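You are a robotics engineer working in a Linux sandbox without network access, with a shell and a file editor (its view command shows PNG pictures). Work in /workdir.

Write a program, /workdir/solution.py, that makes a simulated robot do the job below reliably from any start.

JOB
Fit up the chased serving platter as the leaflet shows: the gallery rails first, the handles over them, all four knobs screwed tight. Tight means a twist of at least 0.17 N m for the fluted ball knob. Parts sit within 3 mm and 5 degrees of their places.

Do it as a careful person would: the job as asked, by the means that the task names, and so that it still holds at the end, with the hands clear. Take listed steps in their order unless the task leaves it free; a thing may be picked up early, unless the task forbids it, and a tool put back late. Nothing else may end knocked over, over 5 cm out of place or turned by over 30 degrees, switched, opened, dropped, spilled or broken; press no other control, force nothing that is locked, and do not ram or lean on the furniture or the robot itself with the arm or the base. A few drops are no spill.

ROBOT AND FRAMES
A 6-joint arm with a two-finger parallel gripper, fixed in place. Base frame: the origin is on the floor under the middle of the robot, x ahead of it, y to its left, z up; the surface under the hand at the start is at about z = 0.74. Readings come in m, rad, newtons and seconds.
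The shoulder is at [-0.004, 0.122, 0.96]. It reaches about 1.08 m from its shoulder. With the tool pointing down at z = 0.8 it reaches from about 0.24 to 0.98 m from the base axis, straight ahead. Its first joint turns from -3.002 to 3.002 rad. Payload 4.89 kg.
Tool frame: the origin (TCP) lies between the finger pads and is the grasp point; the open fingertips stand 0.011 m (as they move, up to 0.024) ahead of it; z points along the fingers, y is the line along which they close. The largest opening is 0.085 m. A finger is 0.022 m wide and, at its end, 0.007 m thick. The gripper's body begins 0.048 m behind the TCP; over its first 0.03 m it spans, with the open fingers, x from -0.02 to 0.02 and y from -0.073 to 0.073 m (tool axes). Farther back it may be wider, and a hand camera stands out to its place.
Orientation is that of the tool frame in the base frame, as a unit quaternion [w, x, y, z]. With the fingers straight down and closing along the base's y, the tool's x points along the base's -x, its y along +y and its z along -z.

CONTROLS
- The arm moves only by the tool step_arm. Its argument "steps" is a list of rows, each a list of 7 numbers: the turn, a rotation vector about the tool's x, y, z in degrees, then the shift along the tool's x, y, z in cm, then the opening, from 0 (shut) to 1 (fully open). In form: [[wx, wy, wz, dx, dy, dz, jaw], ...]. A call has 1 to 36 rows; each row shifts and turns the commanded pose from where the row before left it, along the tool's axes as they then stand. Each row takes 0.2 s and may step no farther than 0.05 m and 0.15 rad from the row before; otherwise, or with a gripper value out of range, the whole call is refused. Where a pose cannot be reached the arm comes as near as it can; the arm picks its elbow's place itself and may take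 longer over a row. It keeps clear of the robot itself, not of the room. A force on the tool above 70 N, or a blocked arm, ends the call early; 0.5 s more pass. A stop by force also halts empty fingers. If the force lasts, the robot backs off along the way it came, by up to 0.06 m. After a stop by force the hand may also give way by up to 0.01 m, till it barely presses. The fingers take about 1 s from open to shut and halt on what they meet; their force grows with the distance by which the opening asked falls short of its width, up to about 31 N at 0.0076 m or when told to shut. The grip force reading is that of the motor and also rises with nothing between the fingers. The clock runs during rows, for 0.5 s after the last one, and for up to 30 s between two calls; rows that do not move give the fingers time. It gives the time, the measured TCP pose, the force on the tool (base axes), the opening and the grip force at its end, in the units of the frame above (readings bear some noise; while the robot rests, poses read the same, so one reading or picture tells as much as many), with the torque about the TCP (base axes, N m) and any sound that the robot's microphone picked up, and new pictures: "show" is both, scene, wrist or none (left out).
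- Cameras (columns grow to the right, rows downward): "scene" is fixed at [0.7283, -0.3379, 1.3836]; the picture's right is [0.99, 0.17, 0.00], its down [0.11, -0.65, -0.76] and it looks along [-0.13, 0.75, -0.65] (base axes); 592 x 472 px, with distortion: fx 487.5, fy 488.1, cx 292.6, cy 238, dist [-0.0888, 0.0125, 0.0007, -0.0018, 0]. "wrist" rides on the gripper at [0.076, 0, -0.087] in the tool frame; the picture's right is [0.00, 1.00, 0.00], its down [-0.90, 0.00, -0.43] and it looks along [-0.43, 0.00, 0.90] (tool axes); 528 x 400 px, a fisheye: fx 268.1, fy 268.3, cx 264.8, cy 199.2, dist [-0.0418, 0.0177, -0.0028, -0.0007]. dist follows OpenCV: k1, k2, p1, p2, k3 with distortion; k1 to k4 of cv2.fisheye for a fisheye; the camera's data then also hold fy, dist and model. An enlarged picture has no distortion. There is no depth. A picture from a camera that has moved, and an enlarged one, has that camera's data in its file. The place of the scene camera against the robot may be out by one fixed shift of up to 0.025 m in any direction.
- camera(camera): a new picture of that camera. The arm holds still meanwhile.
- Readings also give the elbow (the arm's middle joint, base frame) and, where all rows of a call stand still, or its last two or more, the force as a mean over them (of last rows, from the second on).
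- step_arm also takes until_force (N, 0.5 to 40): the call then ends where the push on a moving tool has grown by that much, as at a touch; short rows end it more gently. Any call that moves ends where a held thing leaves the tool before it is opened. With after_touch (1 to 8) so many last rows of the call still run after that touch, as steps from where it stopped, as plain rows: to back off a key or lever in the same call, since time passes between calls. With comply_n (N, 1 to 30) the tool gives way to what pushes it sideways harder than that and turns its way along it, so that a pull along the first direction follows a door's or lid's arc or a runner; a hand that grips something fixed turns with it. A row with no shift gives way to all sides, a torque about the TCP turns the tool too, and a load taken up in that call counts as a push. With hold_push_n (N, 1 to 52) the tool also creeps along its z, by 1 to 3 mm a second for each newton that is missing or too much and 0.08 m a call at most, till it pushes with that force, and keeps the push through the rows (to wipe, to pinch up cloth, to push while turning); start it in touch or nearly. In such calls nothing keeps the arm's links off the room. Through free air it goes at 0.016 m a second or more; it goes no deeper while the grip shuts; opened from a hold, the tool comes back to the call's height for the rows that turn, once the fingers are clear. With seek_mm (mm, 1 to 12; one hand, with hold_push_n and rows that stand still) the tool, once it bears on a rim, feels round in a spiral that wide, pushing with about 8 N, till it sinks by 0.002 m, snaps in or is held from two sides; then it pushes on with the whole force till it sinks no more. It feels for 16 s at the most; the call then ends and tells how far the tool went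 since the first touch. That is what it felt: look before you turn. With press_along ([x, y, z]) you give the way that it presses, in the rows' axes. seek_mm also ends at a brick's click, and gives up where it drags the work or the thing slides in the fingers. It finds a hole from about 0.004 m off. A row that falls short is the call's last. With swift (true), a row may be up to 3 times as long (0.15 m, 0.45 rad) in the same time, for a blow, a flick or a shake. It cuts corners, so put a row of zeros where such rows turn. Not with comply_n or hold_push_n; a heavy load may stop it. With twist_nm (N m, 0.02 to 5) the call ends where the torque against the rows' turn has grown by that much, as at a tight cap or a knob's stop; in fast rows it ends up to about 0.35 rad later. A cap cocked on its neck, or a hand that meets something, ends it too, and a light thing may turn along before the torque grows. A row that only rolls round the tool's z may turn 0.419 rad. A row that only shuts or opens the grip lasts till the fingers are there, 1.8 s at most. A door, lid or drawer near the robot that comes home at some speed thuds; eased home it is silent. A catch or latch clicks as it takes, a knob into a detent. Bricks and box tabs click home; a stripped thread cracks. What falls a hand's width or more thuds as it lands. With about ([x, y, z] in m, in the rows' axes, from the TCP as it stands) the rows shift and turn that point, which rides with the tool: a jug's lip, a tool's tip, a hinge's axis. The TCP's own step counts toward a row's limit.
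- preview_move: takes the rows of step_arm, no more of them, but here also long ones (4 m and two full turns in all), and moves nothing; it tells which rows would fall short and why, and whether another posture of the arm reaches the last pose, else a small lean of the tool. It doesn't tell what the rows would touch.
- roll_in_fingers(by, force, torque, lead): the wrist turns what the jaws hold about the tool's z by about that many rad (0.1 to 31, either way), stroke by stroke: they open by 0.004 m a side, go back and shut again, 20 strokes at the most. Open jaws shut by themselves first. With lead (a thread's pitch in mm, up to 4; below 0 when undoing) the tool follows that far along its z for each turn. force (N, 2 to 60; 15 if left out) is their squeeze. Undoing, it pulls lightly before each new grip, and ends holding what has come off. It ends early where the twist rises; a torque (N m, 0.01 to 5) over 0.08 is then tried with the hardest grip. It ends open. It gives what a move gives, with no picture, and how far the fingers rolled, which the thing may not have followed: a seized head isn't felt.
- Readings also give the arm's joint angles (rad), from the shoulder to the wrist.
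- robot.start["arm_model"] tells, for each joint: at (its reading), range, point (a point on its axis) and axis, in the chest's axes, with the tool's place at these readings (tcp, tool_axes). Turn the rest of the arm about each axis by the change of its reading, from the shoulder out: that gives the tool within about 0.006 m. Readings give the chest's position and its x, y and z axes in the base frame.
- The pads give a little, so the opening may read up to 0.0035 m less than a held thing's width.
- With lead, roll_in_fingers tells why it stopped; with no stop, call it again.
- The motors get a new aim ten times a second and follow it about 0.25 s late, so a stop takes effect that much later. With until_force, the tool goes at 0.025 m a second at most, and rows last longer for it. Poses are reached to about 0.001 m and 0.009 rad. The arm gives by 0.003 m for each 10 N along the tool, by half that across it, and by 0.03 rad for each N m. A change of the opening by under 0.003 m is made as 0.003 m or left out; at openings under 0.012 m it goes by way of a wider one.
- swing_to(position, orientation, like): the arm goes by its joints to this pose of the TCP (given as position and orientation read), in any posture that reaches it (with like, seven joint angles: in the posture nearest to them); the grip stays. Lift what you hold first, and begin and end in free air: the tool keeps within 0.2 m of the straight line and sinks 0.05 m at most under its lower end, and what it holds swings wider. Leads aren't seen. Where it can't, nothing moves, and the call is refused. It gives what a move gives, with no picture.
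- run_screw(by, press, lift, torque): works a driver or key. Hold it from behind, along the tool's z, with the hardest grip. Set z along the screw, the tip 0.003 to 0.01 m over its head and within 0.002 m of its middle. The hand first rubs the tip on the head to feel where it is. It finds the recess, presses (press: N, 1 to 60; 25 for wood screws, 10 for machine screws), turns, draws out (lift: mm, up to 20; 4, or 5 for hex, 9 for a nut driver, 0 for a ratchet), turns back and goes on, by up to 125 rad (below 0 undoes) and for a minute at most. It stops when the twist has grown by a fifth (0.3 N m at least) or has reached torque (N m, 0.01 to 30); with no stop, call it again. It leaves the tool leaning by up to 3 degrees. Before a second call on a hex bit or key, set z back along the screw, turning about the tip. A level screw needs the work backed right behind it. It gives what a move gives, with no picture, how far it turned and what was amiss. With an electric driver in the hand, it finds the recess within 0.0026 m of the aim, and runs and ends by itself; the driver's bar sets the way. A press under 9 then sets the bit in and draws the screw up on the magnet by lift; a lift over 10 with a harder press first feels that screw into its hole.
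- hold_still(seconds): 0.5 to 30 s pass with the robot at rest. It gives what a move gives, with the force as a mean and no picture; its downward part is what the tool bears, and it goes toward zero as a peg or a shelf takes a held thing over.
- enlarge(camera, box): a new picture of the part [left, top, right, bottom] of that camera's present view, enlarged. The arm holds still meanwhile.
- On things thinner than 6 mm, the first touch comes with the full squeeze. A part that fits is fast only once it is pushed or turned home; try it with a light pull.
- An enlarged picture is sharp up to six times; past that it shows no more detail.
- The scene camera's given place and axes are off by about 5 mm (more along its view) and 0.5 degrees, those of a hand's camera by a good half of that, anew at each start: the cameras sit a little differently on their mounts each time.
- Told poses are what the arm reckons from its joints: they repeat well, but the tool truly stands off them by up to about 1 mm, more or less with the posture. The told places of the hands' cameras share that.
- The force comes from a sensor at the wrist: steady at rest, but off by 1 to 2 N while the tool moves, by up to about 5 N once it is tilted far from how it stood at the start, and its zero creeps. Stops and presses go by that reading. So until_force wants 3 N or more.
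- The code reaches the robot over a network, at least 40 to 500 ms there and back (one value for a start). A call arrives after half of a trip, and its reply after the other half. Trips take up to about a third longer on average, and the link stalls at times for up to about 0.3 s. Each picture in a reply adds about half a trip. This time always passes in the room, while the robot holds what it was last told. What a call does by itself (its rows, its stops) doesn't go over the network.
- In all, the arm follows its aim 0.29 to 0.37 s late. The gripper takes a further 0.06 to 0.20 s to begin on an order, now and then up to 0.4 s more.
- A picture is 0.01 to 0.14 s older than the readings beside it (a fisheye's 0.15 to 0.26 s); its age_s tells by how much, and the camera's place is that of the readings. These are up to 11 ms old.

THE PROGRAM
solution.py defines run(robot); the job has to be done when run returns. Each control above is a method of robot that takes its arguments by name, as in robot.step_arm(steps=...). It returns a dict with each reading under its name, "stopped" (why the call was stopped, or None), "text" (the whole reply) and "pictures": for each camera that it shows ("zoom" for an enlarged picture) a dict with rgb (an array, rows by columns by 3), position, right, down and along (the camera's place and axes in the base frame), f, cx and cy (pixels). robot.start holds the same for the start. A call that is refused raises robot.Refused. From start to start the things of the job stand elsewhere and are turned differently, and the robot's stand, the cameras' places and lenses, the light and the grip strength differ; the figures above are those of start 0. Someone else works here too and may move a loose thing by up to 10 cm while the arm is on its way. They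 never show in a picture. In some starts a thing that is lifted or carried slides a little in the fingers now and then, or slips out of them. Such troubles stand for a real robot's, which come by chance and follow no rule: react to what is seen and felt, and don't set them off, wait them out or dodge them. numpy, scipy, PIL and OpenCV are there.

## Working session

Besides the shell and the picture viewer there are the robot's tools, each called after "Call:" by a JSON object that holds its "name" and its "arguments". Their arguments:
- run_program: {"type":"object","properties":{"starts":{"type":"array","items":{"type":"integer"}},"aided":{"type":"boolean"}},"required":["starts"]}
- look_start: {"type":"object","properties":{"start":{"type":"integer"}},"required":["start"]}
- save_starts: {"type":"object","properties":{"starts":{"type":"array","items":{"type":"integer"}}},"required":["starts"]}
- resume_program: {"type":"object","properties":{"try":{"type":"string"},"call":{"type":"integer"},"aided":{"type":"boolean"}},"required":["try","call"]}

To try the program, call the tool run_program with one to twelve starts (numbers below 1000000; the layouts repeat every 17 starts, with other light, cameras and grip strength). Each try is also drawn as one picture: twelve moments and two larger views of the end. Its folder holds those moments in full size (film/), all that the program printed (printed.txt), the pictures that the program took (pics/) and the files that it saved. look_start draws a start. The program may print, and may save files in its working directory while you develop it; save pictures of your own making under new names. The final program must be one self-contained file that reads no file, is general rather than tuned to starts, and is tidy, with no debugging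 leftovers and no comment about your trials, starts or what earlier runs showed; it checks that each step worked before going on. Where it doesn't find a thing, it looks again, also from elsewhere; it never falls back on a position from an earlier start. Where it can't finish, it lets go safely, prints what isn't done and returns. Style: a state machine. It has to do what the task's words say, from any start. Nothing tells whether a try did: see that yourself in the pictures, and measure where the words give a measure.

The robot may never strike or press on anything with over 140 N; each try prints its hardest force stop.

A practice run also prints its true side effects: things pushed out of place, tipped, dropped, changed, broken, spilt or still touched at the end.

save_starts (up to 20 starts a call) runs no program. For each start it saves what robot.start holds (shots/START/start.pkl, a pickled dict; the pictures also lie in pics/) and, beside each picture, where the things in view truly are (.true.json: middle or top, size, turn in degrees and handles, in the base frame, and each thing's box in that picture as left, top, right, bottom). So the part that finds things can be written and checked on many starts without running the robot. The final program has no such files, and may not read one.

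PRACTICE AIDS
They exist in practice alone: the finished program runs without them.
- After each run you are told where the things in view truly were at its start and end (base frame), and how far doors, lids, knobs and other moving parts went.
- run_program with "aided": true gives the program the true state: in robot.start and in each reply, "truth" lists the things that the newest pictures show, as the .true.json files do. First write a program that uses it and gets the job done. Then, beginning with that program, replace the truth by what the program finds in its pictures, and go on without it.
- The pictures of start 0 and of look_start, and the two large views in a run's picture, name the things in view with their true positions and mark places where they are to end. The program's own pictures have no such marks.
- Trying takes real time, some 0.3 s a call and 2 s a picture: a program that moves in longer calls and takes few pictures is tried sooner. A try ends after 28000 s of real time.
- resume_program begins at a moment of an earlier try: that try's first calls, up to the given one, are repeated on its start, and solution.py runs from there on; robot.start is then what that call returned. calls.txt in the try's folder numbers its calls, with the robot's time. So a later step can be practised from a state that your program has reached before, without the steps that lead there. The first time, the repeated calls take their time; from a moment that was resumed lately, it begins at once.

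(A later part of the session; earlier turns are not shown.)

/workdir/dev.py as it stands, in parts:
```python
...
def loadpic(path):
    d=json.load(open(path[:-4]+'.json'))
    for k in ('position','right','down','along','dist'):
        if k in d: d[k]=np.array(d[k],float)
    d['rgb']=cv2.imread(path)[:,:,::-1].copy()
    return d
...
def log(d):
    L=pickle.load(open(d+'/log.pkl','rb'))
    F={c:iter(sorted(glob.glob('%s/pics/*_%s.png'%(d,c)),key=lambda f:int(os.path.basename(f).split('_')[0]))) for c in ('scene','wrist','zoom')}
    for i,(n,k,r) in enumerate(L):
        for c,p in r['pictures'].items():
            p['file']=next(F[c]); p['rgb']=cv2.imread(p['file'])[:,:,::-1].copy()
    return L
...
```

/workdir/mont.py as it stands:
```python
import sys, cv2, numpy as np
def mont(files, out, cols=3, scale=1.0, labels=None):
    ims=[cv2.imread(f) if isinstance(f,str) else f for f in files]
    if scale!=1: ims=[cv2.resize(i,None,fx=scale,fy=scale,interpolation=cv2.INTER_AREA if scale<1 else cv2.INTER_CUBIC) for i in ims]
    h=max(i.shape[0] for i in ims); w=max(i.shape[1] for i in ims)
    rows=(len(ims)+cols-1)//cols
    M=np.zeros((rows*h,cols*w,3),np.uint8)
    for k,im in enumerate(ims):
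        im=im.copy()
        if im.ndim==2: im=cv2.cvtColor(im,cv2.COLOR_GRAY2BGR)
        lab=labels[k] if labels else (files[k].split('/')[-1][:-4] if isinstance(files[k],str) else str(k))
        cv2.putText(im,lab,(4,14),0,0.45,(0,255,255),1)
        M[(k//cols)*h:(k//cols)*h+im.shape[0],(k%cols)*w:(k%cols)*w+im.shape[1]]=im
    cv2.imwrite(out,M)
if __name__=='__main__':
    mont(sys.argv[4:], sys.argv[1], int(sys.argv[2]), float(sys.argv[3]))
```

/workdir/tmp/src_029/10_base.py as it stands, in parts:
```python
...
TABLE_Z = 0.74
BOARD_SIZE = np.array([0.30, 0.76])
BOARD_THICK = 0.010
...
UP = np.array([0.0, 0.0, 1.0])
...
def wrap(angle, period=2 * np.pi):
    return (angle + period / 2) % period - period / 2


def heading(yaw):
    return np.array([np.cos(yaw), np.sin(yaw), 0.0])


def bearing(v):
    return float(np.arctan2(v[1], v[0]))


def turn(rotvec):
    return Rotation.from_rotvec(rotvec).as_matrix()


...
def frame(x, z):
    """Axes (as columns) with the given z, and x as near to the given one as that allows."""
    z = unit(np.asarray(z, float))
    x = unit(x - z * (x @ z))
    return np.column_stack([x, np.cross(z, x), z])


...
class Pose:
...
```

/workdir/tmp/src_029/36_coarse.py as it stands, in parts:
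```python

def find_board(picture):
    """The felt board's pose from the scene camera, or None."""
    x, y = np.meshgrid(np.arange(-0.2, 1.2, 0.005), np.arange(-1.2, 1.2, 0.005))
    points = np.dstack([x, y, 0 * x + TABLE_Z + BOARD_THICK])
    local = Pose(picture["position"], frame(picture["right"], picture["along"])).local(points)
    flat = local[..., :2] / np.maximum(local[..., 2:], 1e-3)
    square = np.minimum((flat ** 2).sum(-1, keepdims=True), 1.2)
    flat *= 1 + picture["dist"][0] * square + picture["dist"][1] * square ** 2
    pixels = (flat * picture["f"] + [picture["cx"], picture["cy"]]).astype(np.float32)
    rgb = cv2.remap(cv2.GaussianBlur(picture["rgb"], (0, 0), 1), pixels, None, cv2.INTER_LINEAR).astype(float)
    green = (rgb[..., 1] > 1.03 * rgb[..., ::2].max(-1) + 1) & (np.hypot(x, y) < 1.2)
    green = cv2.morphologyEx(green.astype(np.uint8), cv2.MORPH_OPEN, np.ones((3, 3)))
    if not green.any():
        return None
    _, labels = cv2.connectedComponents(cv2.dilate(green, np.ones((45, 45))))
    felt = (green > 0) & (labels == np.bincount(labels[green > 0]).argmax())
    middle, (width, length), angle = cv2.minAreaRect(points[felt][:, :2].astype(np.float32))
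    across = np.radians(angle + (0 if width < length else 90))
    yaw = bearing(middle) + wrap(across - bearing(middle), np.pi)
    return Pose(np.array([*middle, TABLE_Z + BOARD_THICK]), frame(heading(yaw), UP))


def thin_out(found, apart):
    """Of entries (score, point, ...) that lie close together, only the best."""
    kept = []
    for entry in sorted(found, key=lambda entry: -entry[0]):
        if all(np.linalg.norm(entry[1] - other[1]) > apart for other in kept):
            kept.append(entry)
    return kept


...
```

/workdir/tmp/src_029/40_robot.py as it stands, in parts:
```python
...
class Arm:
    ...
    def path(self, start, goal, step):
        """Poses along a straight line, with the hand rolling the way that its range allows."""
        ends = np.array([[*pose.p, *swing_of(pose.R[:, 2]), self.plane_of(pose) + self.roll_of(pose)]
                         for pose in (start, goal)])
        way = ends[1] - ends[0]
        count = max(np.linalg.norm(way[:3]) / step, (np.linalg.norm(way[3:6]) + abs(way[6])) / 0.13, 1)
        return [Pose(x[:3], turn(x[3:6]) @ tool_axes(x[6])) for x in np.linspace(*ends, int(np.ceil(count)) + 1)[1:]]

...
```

Call:
{"name": "run_program", "arguments": {"starts": [612,613,614,615,616,617,618,619,620,621,622,623], "aided": true}}

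```text
start 612: the program ran to its end; ended at 1095 s after 597 calls; force stops 0; side effects: none; picture: runs/032_start612/film.png
truly, at the start (base frame, m): chased serving platter middle [0.643, 0.383, 0.77], turned 36.0 degrees; pierced gallery rail middle [0.506, 0.436, 0.759], turned 43.0 degrees; arched scroll handle middle [0.462, 0.483, 0.775], turned -47.0 degrees; pierced gallery rail middle [0.63, 0.09, 0.759], turned 135.0 degrees; arched scroll handle middle [0.864, 0.148, 0.775], turned -27.0 degrees; fluted ball knob middle [0.289, 0.574, 0.752], turned 3.0 degrees; fluted ball knob middle [0.441, 0.609, 0.762], turned 59.0 degrees; fluted ball knob middle [0.769, 0.182, 0.762], turned -48.0 degrees; fluted ball knob middle [0.736, 0.113, 0.762], turned -36.0 degrees
truly, at the end (base frame, m): chased serving platter middle [0.643, 0.383, 0.77], turned 36.0 degrees; pierced gallery rail middle [0.685, 0.326, 0.768], turned -144.0 degrees; arched scroll handle middle [0.741, 0.457, 0.797], turned -144.0 degrees; pierced gallery rail middle [0.6, 0.442, 0.768], turned -144.0 degrees; arched scroll handle middle [0.545, 0.312, 0.807], turned -143.0 degrees; fluted ball knob middle [0.289, 0.574, 0.752], turned 3.0 degrees; fluted ball knob middle [0.441, 0.609, 0.762], turned 59.0 degrees; fluted ball knob middle [0.769, 0.182, 0.762], turned -48.0 degrees; fluted ball knob middle [0.736, 0.113, 0.762], turned -36.0 degrees; green felt board middle [0.639, 0.293, 0.745], turned -47.0 degrees
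Not fitted: 4 x knob
Last trouble: a part slipped out of the fingers

start 613: the program ran to its end; ended at 712 s after 401 calls; force stops 0; side effects: none; picture: runs/032_start613/film.png
truly, at the start (base frame, m): chased serving platter middle [0.628, 0.409, 0.77], turned -145.0 degrees; pierced gallery rail middle [0.45, 0.481, 0.759], turned 43.0 degrees; arched scroll handle middle [0.405, 0.528, 0.775], turned -47.0 degrees; pierced gallery rail middle [0.7, 0.178, 0.759], turned -146.0 degrees; arched scroll handle middle [0.79, -0.006, 0.765], turned -47.0 degrees; fluted ball knob middle [0.373, 0.653, 0.762], turned -175.0 degrees; fluted ball knob middle [0.378, 0.353, 0.762], turned -150.0 degrees; fluted ball knob middle [0.845, 0.277, 0.762], turned 66.0 degrees; fluted ball knob middle [0.593, 0.156, 0.762], turned 126.0 degrees
truly, at the end (base frame, m): chased serving platter middle [0.628, 0.408, 0.77], turned -144.0 degrees; pierced gallery rail middle [0.67, 0.35, 0.768], turned 36.0 degrees; arched scroll handle middle [0.729, 0.48, 0.797], turned -144.0 degrees; pierced gallery rail middle [0.587, 0.467, 0.768], turned -144.0 degrees; arched scroll handle middle [0.53, 0.339, 0.807], turned -144.0 degrees; fluted ball knob middle [0.373, 0.653, 0.762], turned -175.0 degrees; fluted ball knob middle [0.378, 0.353, 0.762], turned -150.0 degrees; fluted ball knob middle [0.845, 0.277, 0.762], turned 66.0 degrees; fluted ball knob middle [0.593, 0.156, 0.762], turned 126.0 degrees; green felt board middle [0.583, 0.338, 0.745], turned -47.0 degrees
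Not fitted: 4 x knob
Last trouble: a part slipped out of the fingers

start 614: the program ran to its end; ended at 616 s after 346 calls; force stops 0; side effects: none; picture: runs/032_start614/film.png
truly, at the start (base frame, m): chased serving platter middle [0.682, 0.321, 0.77], turned -147.0 degrees; pierced gallery rail middle [0.511, 0.399, 0.759], turned 47.0 degrees; arched scroll handle middle [0.399, 0.471, 0.775], turned -49.0 degrees; pierced gallery rail middle [0.575, 0.147, 0.759], turned -41.0 degrees; arched scroll handle middle [0.953, 0.014, 0.774], turned 47.0 degrees; fluted ball knob middle [0.304, 0.401, 0.762], turned -113.0 degrees; fluted ball knob middle [0.404, 0.645, 0.752], turned -130.0 degrees; fluted ball knob middle [1.006, 0.091, 0.762], turned 71.0 degrees; fluted ball knob middle [0.959, 0.104, 0.762], turned 54.0 degrees
truly, at the end (base frame, m): chased serving platter middle [0.682, 0.321, 0.77], turned -147.0 degrees; pierced gallery rail middle [0.721, 0.261, 0.768], turned 33.0 degrees; arched scroll handle middle [0.581, 0.256, 0.807], turned -147.0 degrees; pierced gallery rail middle [0.643, 0.382, 0.768], turned 33.0 degrees; arched scroll handle middle [0.786, 0.389, 0.797], turned 33.0 degrees; fluted ball knob middle [0.304, 0.401, 0.762], turned -113.0 degrees; fluted ball knob middle [0.404, 0.645, 0.752], turned -130.0 degrees; fluted ball knob middle [1.006, 0.091, 0.762], turned 71.0 degrees; fluted ball knob middle [0.959, 0.104, 0.762], turned 54.0 degrees; green felt board middle [0.654, 0.266, 0.745], turned -43.0 degrees
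Not fitted: 4 x knob
Last trouble: dropped on purpose

start 615: the program ran to its end; ended at 768 s after 440 calls; force stops 0; side effects: none; picture: runs/032_start615/film.png
truly, at the start (base frame, m): chased serving platter middle [0.674, 0.364, 0.775], turned -47.0 degrees; pierced gallery rail middle [0.526, 0.492, 0.759], turned 43.0 degrees; arched scroll handle middle [0.481, 0.539, 0.775], turned -47.0 degrees; pierced gallery rail middle [0.768, 0.106, 0.759], turned -163.0 degrees; arched scroll handle middle [0.6, 0.212, 0.775], turned 74.0 degrees; fluted ball knob middle [0.303, 0.617, 0.752], turned 39.0 degrees; fluted ball knob middle [0.419, 0.625, 0.762], turned 53.0 degrees; fluted ball knob middle [0.817, -0.008, 0.762], turned 23.0 degrees; fluted ball knob middle [0.858, 0.052, 0.762], turned -103.0 degrees; green felt board middle [0.659, 0.35, 0.745], turned -47.0 degrees
truly, at the end (base frame, m): chased serving platter middle [0.675, 0.363, 0.775], turned -47.0 degrees; pierced gallery rail middle [0.728, 0.412, 0.773], turned 133.0 degrees; arched scroll handle middle [0.591, 0.452, 0.807], turned -47.0 degrees; pierced gallery rail middle [0.622, 0.314, 0.773], turned 133.0 degrees; arched scroll handle middle [0.759, 0.275, 0.807], turned 133.0 degrees; fluted ball knob middle [0.303, 0.617, 0.752], turned 39.0 degrees; fluted ball knob middle [0.419, 0.625, 0.762], turned 53.0 degrees; fluted ball knob middle [0.817, -0.008, 0.762], turned 23.0 degrees; fluted ball knob middle [0.858, 0.052, 0.762], turned -103.0 degrees; green felt board middle [0.659, 0.35, 0.745], turned -47.0 degrees
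Not fitted: 4 x knob
Last trouble: dropped on purpose

start 616: the program ran to its end; ended at 1357 s after 766 calls; force stops 0; side effects: none; picture: runs/032_start616/film.png
truly, at the start (base frame, m): chased serving platter middle [0.665, 0.428, 0.775], turned -47.0 degrees; pierced gallery rail middle [0.542, 0.566, 0.759], turned -147.0 degrees; arched scroll handle middle [0.473, 0.605, 0.775], turned -47.0 degrees; pierced gallery rail middle [0.896, 0.354, 0.759], turned -45.0 degrees; arched scroll handle middle [0.917, 0.163, 0.775], turned 41.0 degrees; fluted ball knob middle [0.477, 0.681, 0.762], turned 140.0 degrees; fluted ball knob middle [0.39, 0.691, 0.762], turned -64.0 degrees; fluted ball knob middle [0.774, 0.239, 0.762], turned 101.0 degrees; fluted ball knob middle [0.65, 0.245, 0.762], turned 13.0 degrees
truly, at the end (base frame, m): chased serving platter middle [0.665, 0.428, 0.775], turned -47.0 degrees; pierced gallery rail middle [0.612, 0.38, 0.773], turned 133.0 degrees; arched scroll handle middle [0.748, 0.34, 0.807], turned -47.0 degrees; pierced gallery rail middle [0.717, 0.478, 0.773], turned -47.0 degrees; arched scroll handle middle [0.679, 0.447, 0.8], turned 116.0 degrees; fluted ball knob middle [0.477, 0.681, 0.762], turned 140.0 degrees; fluted ball knob middle [0.39, 0.691, 0.762], turned -64.0 degrees; fluted ball knob middle [0.774, 0.239, 0.762], turned 101.0 degrees; fluted ball knob middle [0.65, 0.245, 0.762], turned 13.0 degrees; green felt board middle [0.65, 0.415, 0.745], turned -47.0 degrees
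Not fitted: 1 x handle, 4 x knob
Last trouble: the fingers missed the handle

start 617: the program ran to its end; ended at 607 s after 329 calls; force stops 0; side effects: none; picture: runs/032_start617/film.png
truly, at the start (base frame, m): chased serving platter middle [0.58, 0.332, 0.775], turned -8.0 degrees; pierced gallery rail middle [0.414, 0.449, 0.759], turned 46.0 degrees; arched scroll handle middle [0.367, 0.494, 0.775], turned -44.0 degrees; pierced gallery rail middle [0.692, 0.176, 0.759], turned 46.0 degrees; arched scroll handle middle [0.689, 0.052, 0.775], turned 175.0 degrees; fluted ball knob middle [0.234, 0.455, 0.762], turned -9.0 degrees; fluted ball knob middle [0.293, 0.57, 0.762], turned 158.0 degrees; fluted ball knob middle [0.835, 0.074, 0.762], turned 31.0 degrees; fluted ball knob middle [0.895, 0.139, 0.762], turned 152.0 degrees
truly, at the end (base frame, m): chased serving platter middle [0.58, 0.331, 0.775], turned -8.0 degrees; pierced gallery rail middle [0.59, 0.402, 0.773], turned -8.0 degrees; arched scroll handle middle [0.7, 0.314, 0.807], turned -8.0 degrees; pierced gallery rail middle [0.571, 0.26, 0.773], turned -8.0 degrees; arched scroll handle middle [0.459, 0.348, 0.807], turned -8.0 degrees; fluted ball knob middle [0.234, 0.455, 0.762], turned -9.0 degrees; fluted ball knob middle [0.293, 0.57, 0.762], turned 158.0 degrees; fluted ball knob middle [0.835, 0.074, 0.762], turned 31.0 degrees; fluted ball knob middle [0.895, 0.139, 0.762], turned 152.0 degrees; green felt board middle [0.553, 0.312, 0.745], turned -44.0 degrees
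Not fitted: 4 x knob
Last trouble: dropped on purpose

start 618: the program ran to its end; ended at 541 s after 321 calls; force stops 0; side effects: none; picture: runs/032_start618/film.png
truly, at the start (base frame, m): chased serving platter middle [0.631, 0.375, 0.77], turned -131.0 degrees; pierced gallery rail middle [0.415, 0.302, 0.759], turned -37.0 degrees; arched scroll handle middle [0.396, 0.499, 0.775], turned 53.0 degrees; pierced gallery rail middle [0.751, 0.146, 0.759], turned 47.0 degrees; arched scroll handle middle [0.833, 0.08, 0.775], turned 140.0 degrees; fluted ball knob middle [0.301, 0.422, 0.762], turned -65.0 degrees; fluted ball knob middle [0.424, 0.6, 0.762], turned 104.0 degrees; fluted ball knob middle [0.938, 0.154, 0.762], turned -92.0 degrees; fluted ball knob middle [0.748, 0.248, 0.762], turned 40.0 degrees; green felt board middle [0.608, 0.279, 0.745], turned -43.0 degrees
truly, at the end (base frame, m): chased serving platter middle [0.631, 0.375, 0.77], turned -131.0 degrees; pierced gallery rail middle [0.685, 0.327, 0.768], turned 49.0 degrees; arched scroll handle middle [0.713, 0.468, 0.797], turned 49.0 degrees; pierced gallery rail middle [0.577, 0.422, 0.768], turned 49.0 degrees; arched scroll handle middle [0.552, 0.284, 0.807], turned 49.0 degrees; fluted ball knob middle [0.301, 0.422, 0.762], turned -65.0 degrees; fluted ball knob middle [0.424, 0.6, 0.762], turned 104.0 degrees; fluted ball knob middle [0.938, 0.154, 0.762], turned -92.0 degrees; fluted ball knob middle [0.748, 0.248, 0.762], turned 40.0 degrees; green felt board middle [0.608, 0.279, 0.745], turned -43.0 degrees
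Not fitted: 4 x knob
Last trouble: dropped on purpose

start 619: the program ran to its end; ended at 571 s after 321 calls; force stops 0; side effects: none; picture: runs/032_start619/film.png
truly, at the start (base frame, m): chased serving platter middle [0.608, 0.451, 0.775], turned -104.0 degrees; pierced gallery rail middle [0.43, 0.533, 0.759], turned 49.0 degrees; arched scroll handle middle [0.381, 0.575, 0.775], turned -41.0 degrees; pierced gallery rail middle [0.725, 0.278, 0.759], turned 49.0 degrees; arched scroll handle middle [0.916, 0.23, 0.775], turned -38.0 degrees; fluted ball knob middle [0.251, 0.526, 0.762], turned -20.0 degrees; fluted ball knob middle [0.415, 0.678, 0.762], turned -118.0 degrees; fluted ball knob middle [0.792, 0.109, 0.762], turned -112.0 degrees; fluted ball knob middle [0.773, 0.246, 0.762], turned 61.0 degrees
truly, at the end (base frame, m): chased serving platter middle [0.606, 0.451, 0.775], turned -104.0 degrees; pierced gallery rail middle [0.676, 0.433, 0.773], turned 76.0 degrees; arched scroll handle middle [0.637, 0.569, 0.807], turned -104.0 degrees; pierced gallery rail middle [0.536, 0.468, 0.773], turned 76.0 degrees; arched scroll handle middle [0.577, 0.333, 0.807], turned -104.0 degrees; fluted ball knob middle [0.251, 0.526, 0.762], turned -20.0 degrees; fluted ball knob middle [0.415, 0.678, 0.762], turned -118.0 degrees; fluted ball knob middle [0.792, 0.109, 0.762], turned -112.0 degrees; fluted ball knob middle [0.773, 0.246, 0.762], turned 61.0 degrees; green felt board middle [0.578, 0.405, 0.745], turned -41.0 degrees
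Not fitted: 4 x knob
Last trouble: dropped on purpose

start 620: the program ran to its end; ended at 1311 s after 753 calls; force stops 0; side effects: none; picture: runs/032_start620/film.png
truly, at the start (base frame, m): chased serving platter middle [0.582, -0.388, 0.775], turned 21.0 degrees; pierced gallery rail middle [0.677, -0.192, 0.759], turned -49.0 degrees; arched scroll handle middle [0.726, -0.15, 0.775], turned -139.0 degrees; pierced gallery rail middle [0.334, -0.431, 0.759], turned 130.0 degrees; arched scroll handle middle [0.236, -0.526, 0.775], turned 140.0 degrees; fluted ball knob middle [0.554, -0.117, 0.762], turned 92.0 degrees; fluted ball knob middle [0.571, -0.185, 0.762], turned -41.0 degrees; fluted ball knob middle [0.38, -0.283, 0.762], turned -46.0 degrees; fluted ball knob middle [0.347, -0.653, 0.762], turned 108.0 degrees; green felt board middle [0.529, -0.32, 0.745], turned -139.0 degrees; leaflet middle [0.748, -0.626, 0.873], turned -144.0 degrees
truly, at the end (base frame, m): chased serving platter middle [0.582, -0.388, 0.775], turned 21.0 degrees; pierced gallery rail middle [0.608, -0.456, 0.773], turned 21.0 degrees; arched scroll handle middle [0.468, -0.432, 0.807], turned -159.0 degrees; pierced gallery rail middle [0.556, -0.321, 0.773], turned -159.0 degrees; arched scroll handle middle [0.551, -0.437, 0.777], turned 42.0 degrees; fluted ball knob middle [0.554, -0.117, 0.762], turned 92.0 degrees; fluted ball knob middle [0.571, -0.185, 0.762], turned -41.0 degrees; fluted ball knob middle [0.38, -0.283, 0.762], turned -46.0 degrees; fluted ball knob middle [0.347, -0.653, 0.762], turned 108.0 degrees; green felt board middle [0.529, -0.32, 0.745], turned -139.0 degrees
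Not fitted: 1 x handle, 4 x knob
Last trouble: dropped on purpose

start 621: the program ran to its end; ended at 541 s after 322 calls; force stops 0; side effects: none; picture: runs/032_start621/film.png
truly, at the start (base frame, m): chased serving platter middle [0.611, 0.495, 0.775], turned -47.0 degrees; pierced gallery rail middle [0.408, 0.583, 0.759], turned 49.0 degrees; arched scroll handle middle [0.41, 0.676, 0.775], turned 126.0 degrees; pierced gallery rail middle [0.73, 0.339, 0.759], turned 43.0 degrees; arched scroll handle middle [0.776, 0.185, 0.775], turned 26.0 degrees; fluted ball knob middle [0.427, 0.809, 0.762], turned -102.0 degrees; fluted ball knob middle [0.412, 0.754, 0.762], turned -47.0 degrees; fluted ball knob middle [0.664, 0.206, 0.762], turned 131.0 degrees; fluted ball knob middle [0.764, 0.317, 0.762], turned 69.0 degrees
truly, at the end (base frame, m): chased serving platter middle [0.611, 0.495, 0.775], turned -47.0 degrees; pierced gallery rail middle [0.559, 0.446, 0.773], turned 133.0 degrees; arched scroll handle middle [0.528, 0.585, 0.807], turned 134.0 degrees; pierced gallery rail middle [0.664, 0.544, 0.773], turned -47.0 degrees; arched scroll handle middle [0.695, 0.407, 0.807], turned 133.0 degrees; fluted ball knob middle [0.427, 0.809, 0.762], turned -102.0 degrees; fluted ball knob middle [0.412, 0.754, 0.762], turned -47.0 degrees; fluted ball knob middle [0.664, 0.206, 0.762], turned 131.0 degrees; fluted ball knob middle [0.764, 0.317, 0.762], turned 69.0 degrees; green felt board middle [0.597, 0.482, 0.745], turned -47.0 degrees; leaflet middle [0.775, 0.722, 0.873], turned -46.0 degrees
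Not fitted: 4 x knob
Last trouble: dropped on purpose

start 622: the program ran to its end; ended at 456 s after 242 calls; force stops 0; side effects: none; picture: runs/032_start622/film.png
truly, at the start (base frame, m): chased serving platter middle [0.646, 0.389, 0.77], turned 50.0 degrees; pierced gallery rail middle [0.384, 0.286, 0.749], turned -39.0 degrees; arched scroll handle middle [0.356, 0.564, 0.775], turned -43.0 degrees; pierced gallery rail middle [0.703, 0.265, 0.759], turned 47.0 degrees; arched scroll handle middle [0.735, 0.208, 0.775], turned -43.0 degrees; fluted ball knob middle [0.232, 0.602, 0.762], turned -34.0 degrees; fluted ball knob middle [0.514, 0.51, 0.762], turned -85.0 degrees; fluted ball knob middle [0.729, 0.047, 0.762], turned 88.0 degrees; fluted ball knob middle [0.669, 0.102, 0.762], turned 100.0 degrees; green felt board middle [0.545, 0.386, 0.745], turned -43.0 degrees
truly, at the end (base frame, m): chased serving platter middle [0.646, 0.389, 0.77], turned 50.0 degrees; pierced gallery rail middle [0.384, 0.286, 0.749], turned -39.0 degrees; arched scroll handle middle [0.356, 0.564, 0.775], turned -43.0 degrees; pierced gallery rail middle [0.703, 0.265, 0.759], turned 47.0 degrees; arched scroll handle middle [0.735, 0.208, 0.775], turned -43.0 degrees; fluted ball knob middle [0.232, 0.602, 0.762], turned -34.0 degrees; fluted ball knob middle [0.514, 0.51, 0.762], turned -85.0 degrees; fluted ball knob middle [0.729, 0.047, 0.762], turned 88.0 degrees; fluted ball knob middle [0.669, 0.102, 0.762], turned 100.0 degrees; green felt board middle [0.545, 0.386, 0.745], turned -43.0 degrees
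Not fitted: 2 x rail, 2 x handle, 4 x knob
Last trouble: the arm fell short of its goal

start 623: the program ran to its end; ended at 517 s after 322 calls; force stops 0; side effects: none; picture: runs/032_start623/film.png
truly, at the start (base frame, m): chased serving platter middle [0.661, 0.513, 0.775], turned -48.0 degrees; pierced gallery rail middle [0.516, 0.645, 0.759], turned 42.0 degrees; arched scroll handle middle [0.445, 0.689, 0.775], turned -48.0 degrees; pierced gallery rail middle [0.777, 0.355, 0.759], turned 42.0 degrees; arched scroll handle middle [0.777, 0.293, 0.775], turned 138.0 degrees; fluted ball knob middle [0.463, 0.526, 0.762], turned 142.0 degrees; fluted ball knob middle [0.457, 0.829, 0.762], turned -35.0 degrees; fluted ball knob middle [0.883, 0.353, 0.762], turned 91.0 degrees; fluted ball knob middle [0.825, 0.512, 0.762], turned 114.0 degrees
truly, at the end (base frame, m): chased serving platter middle [0.661, 0.513, 0.775], turned -48.0 degrees; pierced gallery rail middle [0.714, 0.561, 0.773], turned -48.0 degrees; arched scroll handle middle [0.743, 0.423, 0.807], turned -47.0 degrees; pierced gallery rail middle [0.608, 0.464, 0.773], turned 133.0 degrees; arched scroll handle middle [0.579, 0.603, 0.807], turned 132.0 degrees; fluted ball knob middle [0.463, 0.526, 0.762], turned 142.0 degrees; fluted ball knob middle [0.457, 0.829, 0.762], turned -35.0 degrees; fluted ball knob middle [0.883, 0.353, 0.762], turned 91.0 degrees; fluted ball knob middle [0.825, 0.512, 0.762], turned 114.0 degrees; green felt board middle [0.646, 0.5, 0.745], turned -48.0 degrees
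Not fitted: 4 x knob
Last trouble: dropped on purpose
```

```bash
cd /workdir; grep -h DROP runs/032_*/trace.txt | cut -c1-100; echo; head -40 runs/032_start622/trace.txt | cut -c1-220
```

```text
DROP rail [4.0, 37.0, 49.0] now [[1, 35, -27]]
DROP rail [17.0, -15.0, 49.0] now [[4, -28, -27]]
DROP rail [3.0, -37.0, 49.0] now [[-1, -36, -27]]
DROP rail [3.0, 37.0, 50.0] now [[22, -4, -26]]
DROP handle [122.0, -105.0, 46.0] now [[93, -144, -36]]
DROP rail [132.0, 11.0, 46.0] now [[141, 7, -33]]
DROP handle [-69.0, 93.0, 46.0] now [[-38, 102, -21]]
DROP rail [98.0, 10.0, 46.0] now [[95, 11, -26]]
DROP handle [-6.0, -21.0, 46.0] now [[3, -22, 1]]
DROP rail [-98.0, 111.0, 46.0] now [[-87, 102, -28]]
DROP rail [42.0, -45.0, 46.0] now [[37, -45, -26]]
DROP rail [-39.0, -41.0, 48.0] now [[-34, -36, -26]]
DROP rail [-61.0, 7.0, 47.0] now [[-62, 10, -26]]
DROP rail [-16.0, 14.0, 45.0] now [[-14, 17, -27]]
DROP rail [0.0, -37.0, 45.0] now [[1, -42, -27]]
DROP handle [-87.0, -50.0, 45.0] now [[-46, -34, -23]]
DROP rail [106.0, 59.0, 45.0] now [[100, 58, -27]]
DROP rail [-17.0, -30.0, 45.0] now [[-20, -30, -27]]
DROP rail [57.0, -13.0, 46.0] now [[45, -20, -26]]
DROP handle [85.0, 21.0, 46.0] now [[69, 13, 1]]

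== BEGIN 0.0 1
== SURVEY 1.7 2
TROUBLE the arm fell short of its goal [0.2299 0.2757 0.9928]
== RECOVER 19.4 11
== SURVEY 23.4 14
TROUBLE the arm fell short of its goal [0.2293 0.2762 0.9916]
== RECOVER 41.8 23
== SURVEY 46.0 26
TROUBLE the arm fell short of its goal [0.2295 0.2762 0.9925]
== RECOVER 64.4 35
== SURVEY 68.8 38
TROUBLE the arm fell short of its goal [0.2291 0.2764 0.9922]
== RECOVER 87.4 47
== SURVEY 91.7 50
TROUBLE the arm fell short of its goal [0.228  0.2761 0.9928]
== RECOVER 110.2 59
== SURVEY 114.2 62
TROUBLE the arm fell short of its goal [0.2297 0.2756 0.9919]
== RECOVER 132.7 71
== SURVEY 136.9 74
TROUBLE the arm fell short of its goal [0.2296 0.2761 0.9923]
== RECOVER 155.4 83
== SURVEY 159.5 86
TROUBLE the arm fell short of its goal [0.2295 0.2758 0.9927]
== RECOVER 178.0 95
== SURVEY 182.2 98
TROUBLE the arm fell short of its goal [0.2295 0.2754 0.9916]
== RECOVER 200.8 107
== SURVEY 204.7 110
TROUBLE the arm fell short of its goal [0.2279 0.2766 0.9936]
== RECOVER 223.2 119
== SURVEY 227.1 122
TROUBLE the arm fell short of its goal [0.2292 0.2757 0.993 ]
== RECOVER 245.6 131
== SURVEY 249.8 134
TROUBLE the arm fell short of its goal [0.2281 0.2749 0.9926]
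== RECOVER 268.2 143
== SURVEY 272.2 146
TROUBLE the arm fell short of its goal [0.2281 0.2747 0.992 ]
== RECOVER 290.7 155
```

View /workdir/runs/032_start622/film.png

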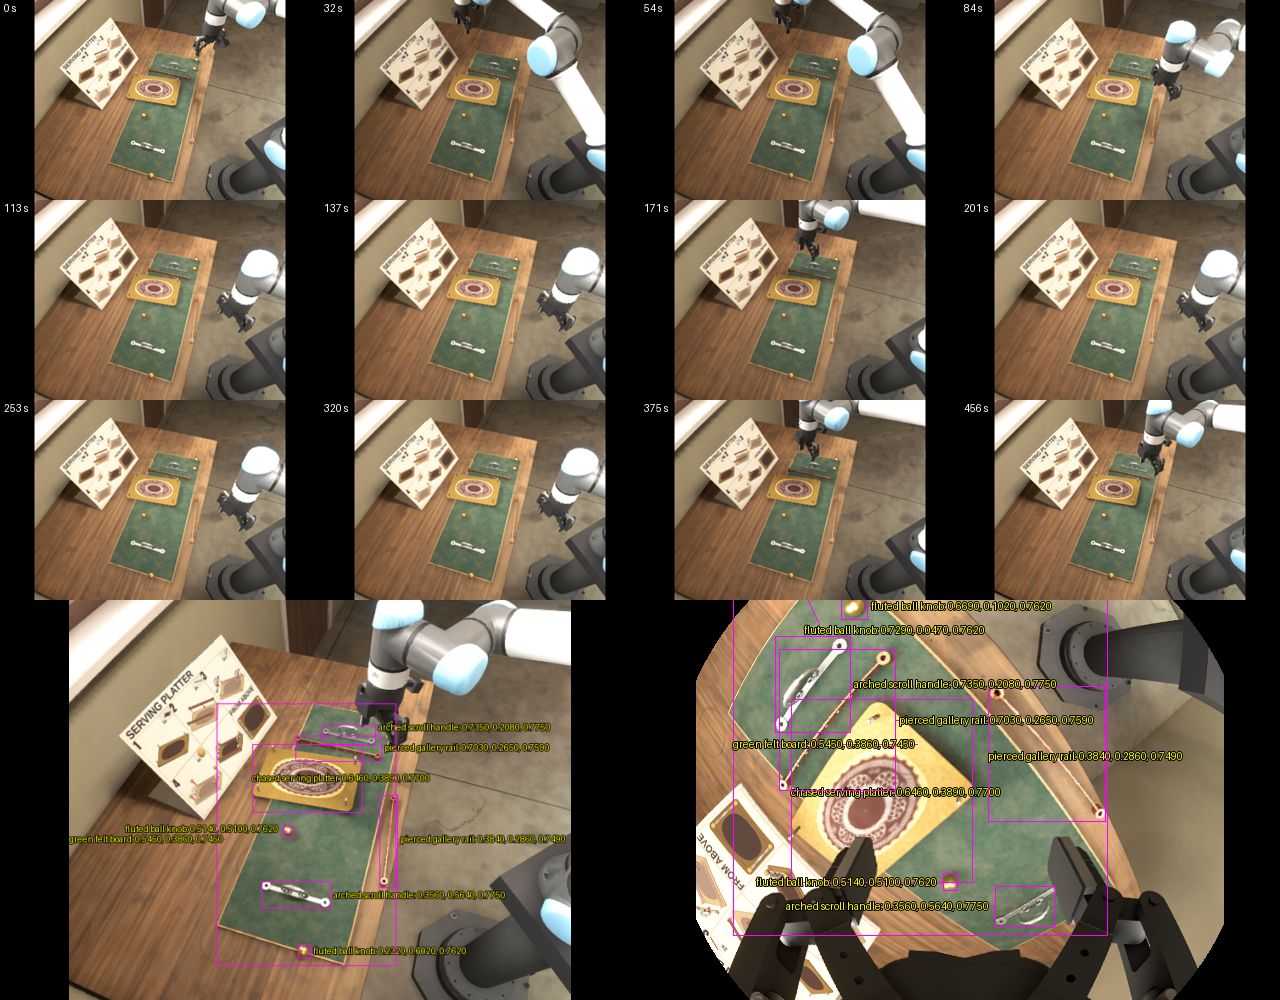

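```bash
cd /workdir; python3 - <<'E'
import pickle,numpy as np
np.set_printoptions(precision=3,suppress=True)
L=pickle.load(open('runs/032_start622/log.pkl','rb'))
for i,(n,k,r) in enumerate(L[:13]):
    if n=='step_arm': print(i,n,len(k['steps']),r['position'],r['joint angles'],r['stopped'])
print(L[10][2]['text'][:900])
print(L[0][2]['chest position'],L[0][2]['arm_model']['point'][:2], L[0][2]['pictures']['scene']['position'])
E
cat load.py; ls runs/032_start622/pics | head -4
```

```text
1 step_arm 4 [0.5185, 0.2764, 1.0444] [0.29, 0.091, 0.0, 1.73, 1.819, 1.571, 0.29] None
2 step_arm 2 [0.5185, 0.2761, 1.0445] [0.29, 0.091, 0.0, 1.73, 1.819, 1.571, 0.29] None
3 step_arm 1 [0.5185, 0.2761, 1.0445] [0.29, 0.091, 0.0, 1.73, 1.819, 1.571, 0.29] None
4 step_arm 16 [0.8833, 0.3312, 0.9927] [0.229, 1.042, 0.0, 0.398, 1.529, 1.564, -1.435] None
6 step_arm 9 [0.6453, 0.3144, 0.9935] [0.288, 0.422, 0.0, 1.438, 1.862, 1.567, -1.374] None
8 step_arm 10 [0.3864, 0.2903, 0.9928] [0.414, -0.113, 0.0, 2.07, 1.958, 1.567, -1.25] None
10 step_arm 9 [0.2299, 0.2757, 0.9928] [0.571, -0.417, 0.0, 2.269, 1.801, 1.545, -1.093] None
11 step_arm 1 [0.23, 0.2757, 0.9928] [0.571, -0.415, 0.0, 2.269, 1.799, 1.545, -1.093] None
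12 step_arm 1 [0.23, 0.2757, 0.9928] [0.571, -0.415, 0.0, 2.269, 1.799, 1.545, -1.093] None
clock: 19.4
position: [0.2299, 0.2757, 0.9928]
orientation: [0.021, 0.738, -0.674, -0.019]
ft_force: [0.4, 0.4, -0.2]
moment: [-0.05, 0.08, 0.0]
width: 0.0851
finger_force: 0.0
joint angles: [0.571, -0.417, 0.0, 2.269, 1.801, 1.545, -1.093]
elbow: [-0.089, -0.087, 1.349]
out of reach, approached as far as the arm can: row 6 (row 6: the arm would meet the robot's body; short by 0.013 m and 0.0 rad)
joints allow a turn about the tool's z of: [4.014, -1.92]
chest position: [-0.0, 0.0001, 0.9599]
chest axes: [[1.0, 0.0, 0.0], [0.0, 1.0, 0.0], [0.0, 0.0, 1.0]]
[-0.0, 0.0001, 0.9599] [[0.06, 0.0, 0.0], [0.0465, 0.1373, 0.0]] [0.066 0.633 1.59 ]
import glob
from dev import *
exec(''.join(open(f).read() for f in sorted(glob.glob('/workdir/src/*.py'))))
def trace(*a): pass
def unpack(x):
    if isinstance(x,tuple) and x and isinstance(x[0],str):
        if x[0]=='View': return View(cv2.imread(x[1][0])[:,:,::-1].copy(),x[2],x[3],unpack(x[4]),unpack(x[5]),0.0)
        if x[0]=='Pose': return Pose(x[1],x[2])
        if x[0]=='Kind': return {'rail':RAIL,'handle':HANDLE,'knob':KNOB}[x[1]]
    if isinstance(x,list): return [unpack(y) for y in x]
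    return x
def finds(pat,name):
    for d in runs(pat):
        if os.path.exists(d+'/finds.pkl'):
            for e in pickle.load(open(d+'/finds.pkl','rb')):
                if e[0]==name: yield (int(d.split('start')[1]),)+e[1:]
000_scene.json
000_scene.png
000_wrist.json
000_wrist.png
```

```bash
cd /workdir; cat dev.py | head -60; ls shots | wc -l; ls shots | sort -n | tr '\n' ' '; ls -d runs/*_start* | sed 's/.*start//' | sort -un | wc -l; cat runs/032_start622/pics/000_scene.json | head -c 700
```

```text
import pickle, json, numpy as np, cv2, glob, os
from mont import mont
np.set_printoptions(precision=4,suppress=True,linewidth=200)
def loadpic(path):
    d=json.load(open(path[:-4]+'.json'))
    for k in ('position','right','down','along','dist'):
        if k in d: d[k]=np.array(d[k],float)
    d['rgb']=cv2.imread(path)[:,:,::-1].copy()
    return d
def start(i): return pickle.load(open(f'shots/{i}/start.pkl','rb'))
def truth(i):
    out={}
    for c in ('scene','wrist'):
        for t in json.load(open(f'shots/{i}/pics/000_{c}.true.json'))['things']: out[(t['name'],tuple(t['centre']))]=t
    return list(out.values())
def save(name,rgb): cv2.imwrite(name,np.clip(rgb,0,255).astype(np.uint8)[:,:,::-1] if rgb.ndim==3 else np.clip(rgb,0,255).astype(np.uint8))
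def datasets(pat='runs/00[78]_*/data.pkl'):
    for f in sorted(glob.glob(pat),key=lambda f:int(f.split('start')[1].split('/')[0])):
        yield int(f.split('start')[1].split('/')[0]),pickle.load(open(f,'rb'))
def log(d):
    L=pickle.load(open(d+'/log.pkl','rb'))
    F={c:iter(sorted(glob.glob('%s/pics/*_%s.png'%(d,c)),key=lambda f:int(os.path.basename(f).split('_')[0]))) for c in ('scene','wrist','zoom')}
    for i,(n,k,r) in enumerate(L):
        for c,p in r['pictures'].items():
            p['file']=next(F[c]); p['rgb']=cv2.imread(p['file'])[:,:,::-1].copy()
    return L
def runs(pat): return sorted(glob.glob('/workdir/runs/'+pat),key=lambda f:int(f.split('start')[1]))
def things(L,upto=None):
    out={}
    for n,k,r in L[:upto]:
        for t in r.get('truth') or []:
            key=[q for q in out if q[0]==t['name'] and np.linalg.norm(np.subtract(q[1],t['centre']))<0.004]
            out[key[0] if key else (t['name'],tuple(t['centre']))]=t
    return list(out.values())
17
0 1 2 3 4 5 6 7 8 9 10 11 12 13 14 15 16 171
{"position": [0.0656, 0.6334, 1.5904], "right": [-0.4519, -0.8921, 0.0], "down": [-0.7497, 0.3798, -0.5419], "along": [0.4834, -0.2449, -0.8404], "f": 438.7, "cx": 292.6, "cy": 238.0, "fy": 439.3, "dist": [-0.0888, 0.0125, 0.0007, -0.0018, 0], "model": "radial", "age_s": 0.028}
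```

View /workdir/runs/032_start622/pics/000_scene.png

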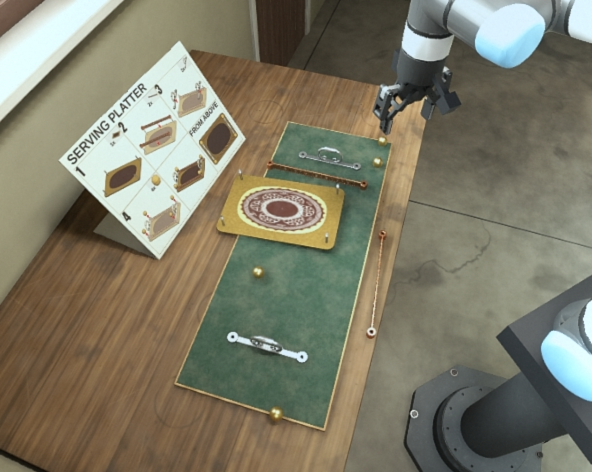

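```bash
cd /workdir; cp src/36_coarse.py tmp/36_coarse_old.py; python3 - <<'E'
p='src/36_coarse.py'; s=open(p).read()
old=s[s.index("def find_board(picture):"):s.index("def thin_out(")]
new='''def find_board(picture):
    """The felt board's pose from the scene camera, or None. It is the oblong of its size that is greener than all round it."""
    step = 0.005
    x, y = np.meshgrid(np.arange(-0.3, 1.3, step), np.arange(-1.3, 1.3, step))
    points = np.dstack([x, y, 0 * x + TABLE_Z + BOARD_THICK])
    local = Pose(picture["position"], frame(picture["right"], picture["along"])).local(points)
    flat = local[..., :2] / np.maximum(local[..., 2:], 1e-3)
    square = np.minimum((flat ** 2).sum(-1, keepdims=True), 1.2)
    flat *= 1 + picture["dist"][0] * square + picture["dist"][1] * square ** 2
    pixels = (flat * picture["f"] + [picture["cx"], picture["cy"]]).astype(np.float32)
    colours = np.log(cv2.GaussianBlur(picture["rgb"].astype(np.float32), (0, 0), 1) + 10)
    green = colours[..., 1] - colours[..., 0]
    green = cv2.remap(np.clip(green - np.median(green), -0.2, 0.4), pixels, None, cv2.INTER_LINEAR)
    spots, found = np.dstack(np.meshgrid(*2 * [np.arange(-0.45, 0.451, step)], [0])), []
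    for yaw in np.radians(np.arange(180)):
        beyond = (np.abs(spots @ turn(yaw * UP))[..., :2] - BOARD_SIZE / 2).max(-1)
        inside, around = beyond < 0, np.abs(beyond - 0.015) < 0.015
        scores = cv2.filter2D(green, -1, inside / inside.sum() - 0.5 * around / around.sum(), borderType=cv2.BORDER_CONSTANT)
        found.append((scores.max(), points.reshape(-1, 3)[scores.argmax()], yaw))
    score, middle, yaw = max(found, key=lambda entry: entry[0])
    trace("board", score)  #dbg
    return Pose(middle, frame(heading(bearing(middle) + wrap(yaw - bearing(middle), np.pi)), UP)) if score > 0.1 else None


'''
open(p,'w').write(s.replace(old,new))
E
cat > t37.py <<'E'
from load import *
import time,sys
from multiprocessing import Pool
ns=dict(globals()); exec(open('tmp/36_coarse_old.py').read(),ns); old=ns['find_board']
S=[]
def trace(*a): S.append(a[1])
files={}
for f in glob.glob('runs/*/pics/000_scene.png')+glob.glob('shots/*/pics/000_scene.png'):
    k=int(f.split('start')[1].split('/')[0]) if 'runs' in f else int(f.split('/')[1]); 
    if 'runs' in f and not os.path.exists(f[:-4]+'.json'): continue
    files[k]=f
T={}
for f in glob.glob('shots/*/pics/*.true.json'):
    for t in json.load(open(f))['things']:
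        if 'board' in t['name']: T[int(f.split('/')[1])%17]=(*t['centre'][:2],t['yaw'])
def one(k):
    cv2.setNumThreads(1)
    p=loadpic(files[k]); t=time.process_time(); a=find_board(p); t=time.process_time()-t; b=old(p)
    g=lambda q: [np.nan]*3 if q is None else [*q.p[:2],np.degrees(bearing(q.R[:,0]))]
    return k,g(a),g(b),S[-1],t
R=Pool(os.cpu_count()).map(one,sorted(files))
print(len(R),'time',np.mean([r[4] for r in R]))
for lay in range(17):
    r=[x for x in R if x[0]%17==lay]; A=np.array([x[1] for x in r]); B=np.array([x[2] for x in r]); m=np.nanmedian(B,0)
    e=lambda X:(np.round(1e3*np.hypot(*(X-m)[:,:2].T).max()),np.round(np.abs(wrap((X-m)[:,2],180)).max(),1))
    print(lay,len(r),m.round(3),T.get(lay),'new',*e(A),'old',*e(B),'score',np.round([min(x[3] for x in r),max(x[3] for x in r)],2),[x[0] for x in r if not np.hypot(*(np.array(x[2])-m)[:2])<0.03],[x[0] for x in r if not np.hypot(*(np.array(x[1])-m)[:2])<0.03])
E
nproc; python3 t37.py
```

```text
2multiprocessing.pool.RemoteTraceback: 
"""
Traceback (most recent call last):
  File "/workdir/t37.py", line 20, in one
    return k,g(a),g(b),S[-1],t
                       ~^^^^
IndexError: list index out of range
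"""

The above exception was the direct cause of the following exception:

Traceback (most recent call last):
  File "/workdir/t37.py", line 21, in <module>
    R=Pool(os.cpu_count()).map(one,sorted(files))
IndexError: list index out of range
```

```bash
cd /workdir; sed -i 's/^def trace(\*a): S.append(a\[1\])/import load; load.trace=lambda *a: S.append(a[1])/' t37.py; python3 t37.py
```

```text
65 time 1.4885216082461536
0 4 [ 0.635  0.301 42.735] (0.639, 0.293, -47.0) new 24.0 1.3 old 20.0 0.9 score [0.2  0.21] [] []
1 4 [ 0.572  0.342 43.264] (0.583, 0.338, -47.0) new 33.0 0.3 old 29.0 0.2 score [0.18 0.21] [] [528]
2 3 [ 0.651  0.272 46.922] (0.654, 0.266, -43.0) new 18.0 0.1 old 15.0 0.5 score [0.18 0.19] [] []
3 3 [ 0.657  0.352 43.122] (0.659, 0.35, -47.0) new 18.0 0.9 old 21.0 0.3 score [0.17 0.19] [] []
4 3 [ 0.647  0.419 43.305] None new 23.0 0.3 old 22.0 0.3 score [0.17 0.21] [] []
5 3 [ 0.548  0.316 45.444] None new 17.0 0.6 old 22.0 0.6 score [0.17 0.19] [] []
6 3 [ 0.602  0.288 47.255] (0.608, 0.279, -43.0) new 28.0 0.7 old 27.0 0.5 score [0.21 0.22] [] []
7 4 [ 0.585  0.406 49.217] (0.578, 0.405, -41.0) new 17.0 0.8 old 16.0 0.7 score [0.2  0.21] [] []
8 4 [  0.534  -0.309 -48.918] (0.529, -0.32, -139.0) new 31.0 0.9 old 30.0 0.7 score [0.19 0.22] [] [8]
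9 4 [ 0.596  0.485 43.074] None new 18.0 0.9 old 18.0 1.0 score [0.17 0.18] [] []
10 5 [ 0.537  0.376 46.824] (0.545, 0.386, -43.0) new 33.0 0.8 old 29.0 48.5 score [0.19 0.23] [] [605]
11 5 [ 0.631  0.508 41.878] None new 18.0 1.1 old 18.0 0.6 score [0.18 0.19] [] []
12 4 [ 0.551  0.46  44.805] None new 24.0 0.2 old 28.0 0.3 score [0.17 0.21] [] []
13 4 [ 0.487  0.349 46.57 ] (0.483, 0.348, -43.0) new 16.0 0.6 old 18.0 0.7 score [0.18 0.22] [] []
14 4 [ 0.57   0.486 42.424] (0.574, 0.487, -48.0) new 21.0 0.6 old 20.0 0.9 score [0.18 0.22] [] []
15 4 [ 0.604  0.233 41.676] None new 16.0 0.7 old 20.0 0.6 score [0.17 0.2 ] [] []
16 4 [ 0.606  0.481 46.79 ] None new 15.0 0.2 old 11.0 0.1 score [0.2  0.22] [] []
```

Call:
{"name": "save_starts", "arguments": {"starts": [2000,2001,2002,2003,2004,2005,2006,2007,2008,2009,2010,2011,2012,2013,2014,2015,2016,2017,2018,2019]}}

```text
shots/2000: start.pkl, pics/000_scene.true.json, pics/000_wrist.true.json
shots/2001: start.pkl, pics/000_scene.true.json, pics/000_wrist.true.json
shots/2002: start.pkl, pics/000_scene.true.json, pics/000_wrist.true.json
shots/2003: start.pkl, pics/000_scene.true.json, pics/000_wrist.true.json
shots/2004: start.pkl, pics/000_scene.true.json, pics/000_wrist.true.json
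shots/2005: start.pkl, pics/000_scene.true.json, pics/000_wrist.true.json
shots/2006: start.pkl, pics/000_scene.true.json, pics/000_wrist.true.json
shots/2007: start.pkl, pics/000_scene.true.json, pics/000_wrist.true.json
shots/2008: start.pkl, pics/000_scene.true.json, pics/000_wrist.true.json
shots/2009: start.pkl, pics/000_scene.true.json, pics/000_wrist.true.json
shots/2010: start.pkl, pics/000_scene.true.json, pics/000_wrist.true.json
shots/2011: start.pkl, pics/000_scene.true.json, pics/000_wrist.true.json
shots/2012: start.pkl, pics/000_scene.true.json, pics/000_wrist.true.json
shots/2013: start.pkl, pics/000_scene.true.json, pics/000_wrist.true.json
shots/2014: start.pkl, pics/000_scene.true.json, pics/000_wrist.true.json
shots/2015: start.pkl, pics/000_scene.true.json, pics/000_wrist.true.json
shots/2016: start.pkl, pics/000_scene.true.json, pics/000_wrist.true.json
shots/2017: start.pkl, pics/000_scene.true.json, pics/000_wrist.true.json
shots/2018: start.pkl, pics/000_scene.true.json, pics/000_wrist.true.json
shots/2019: start.pkl, pics/000_scene.true.json, pics/000_wrist.true.json
```

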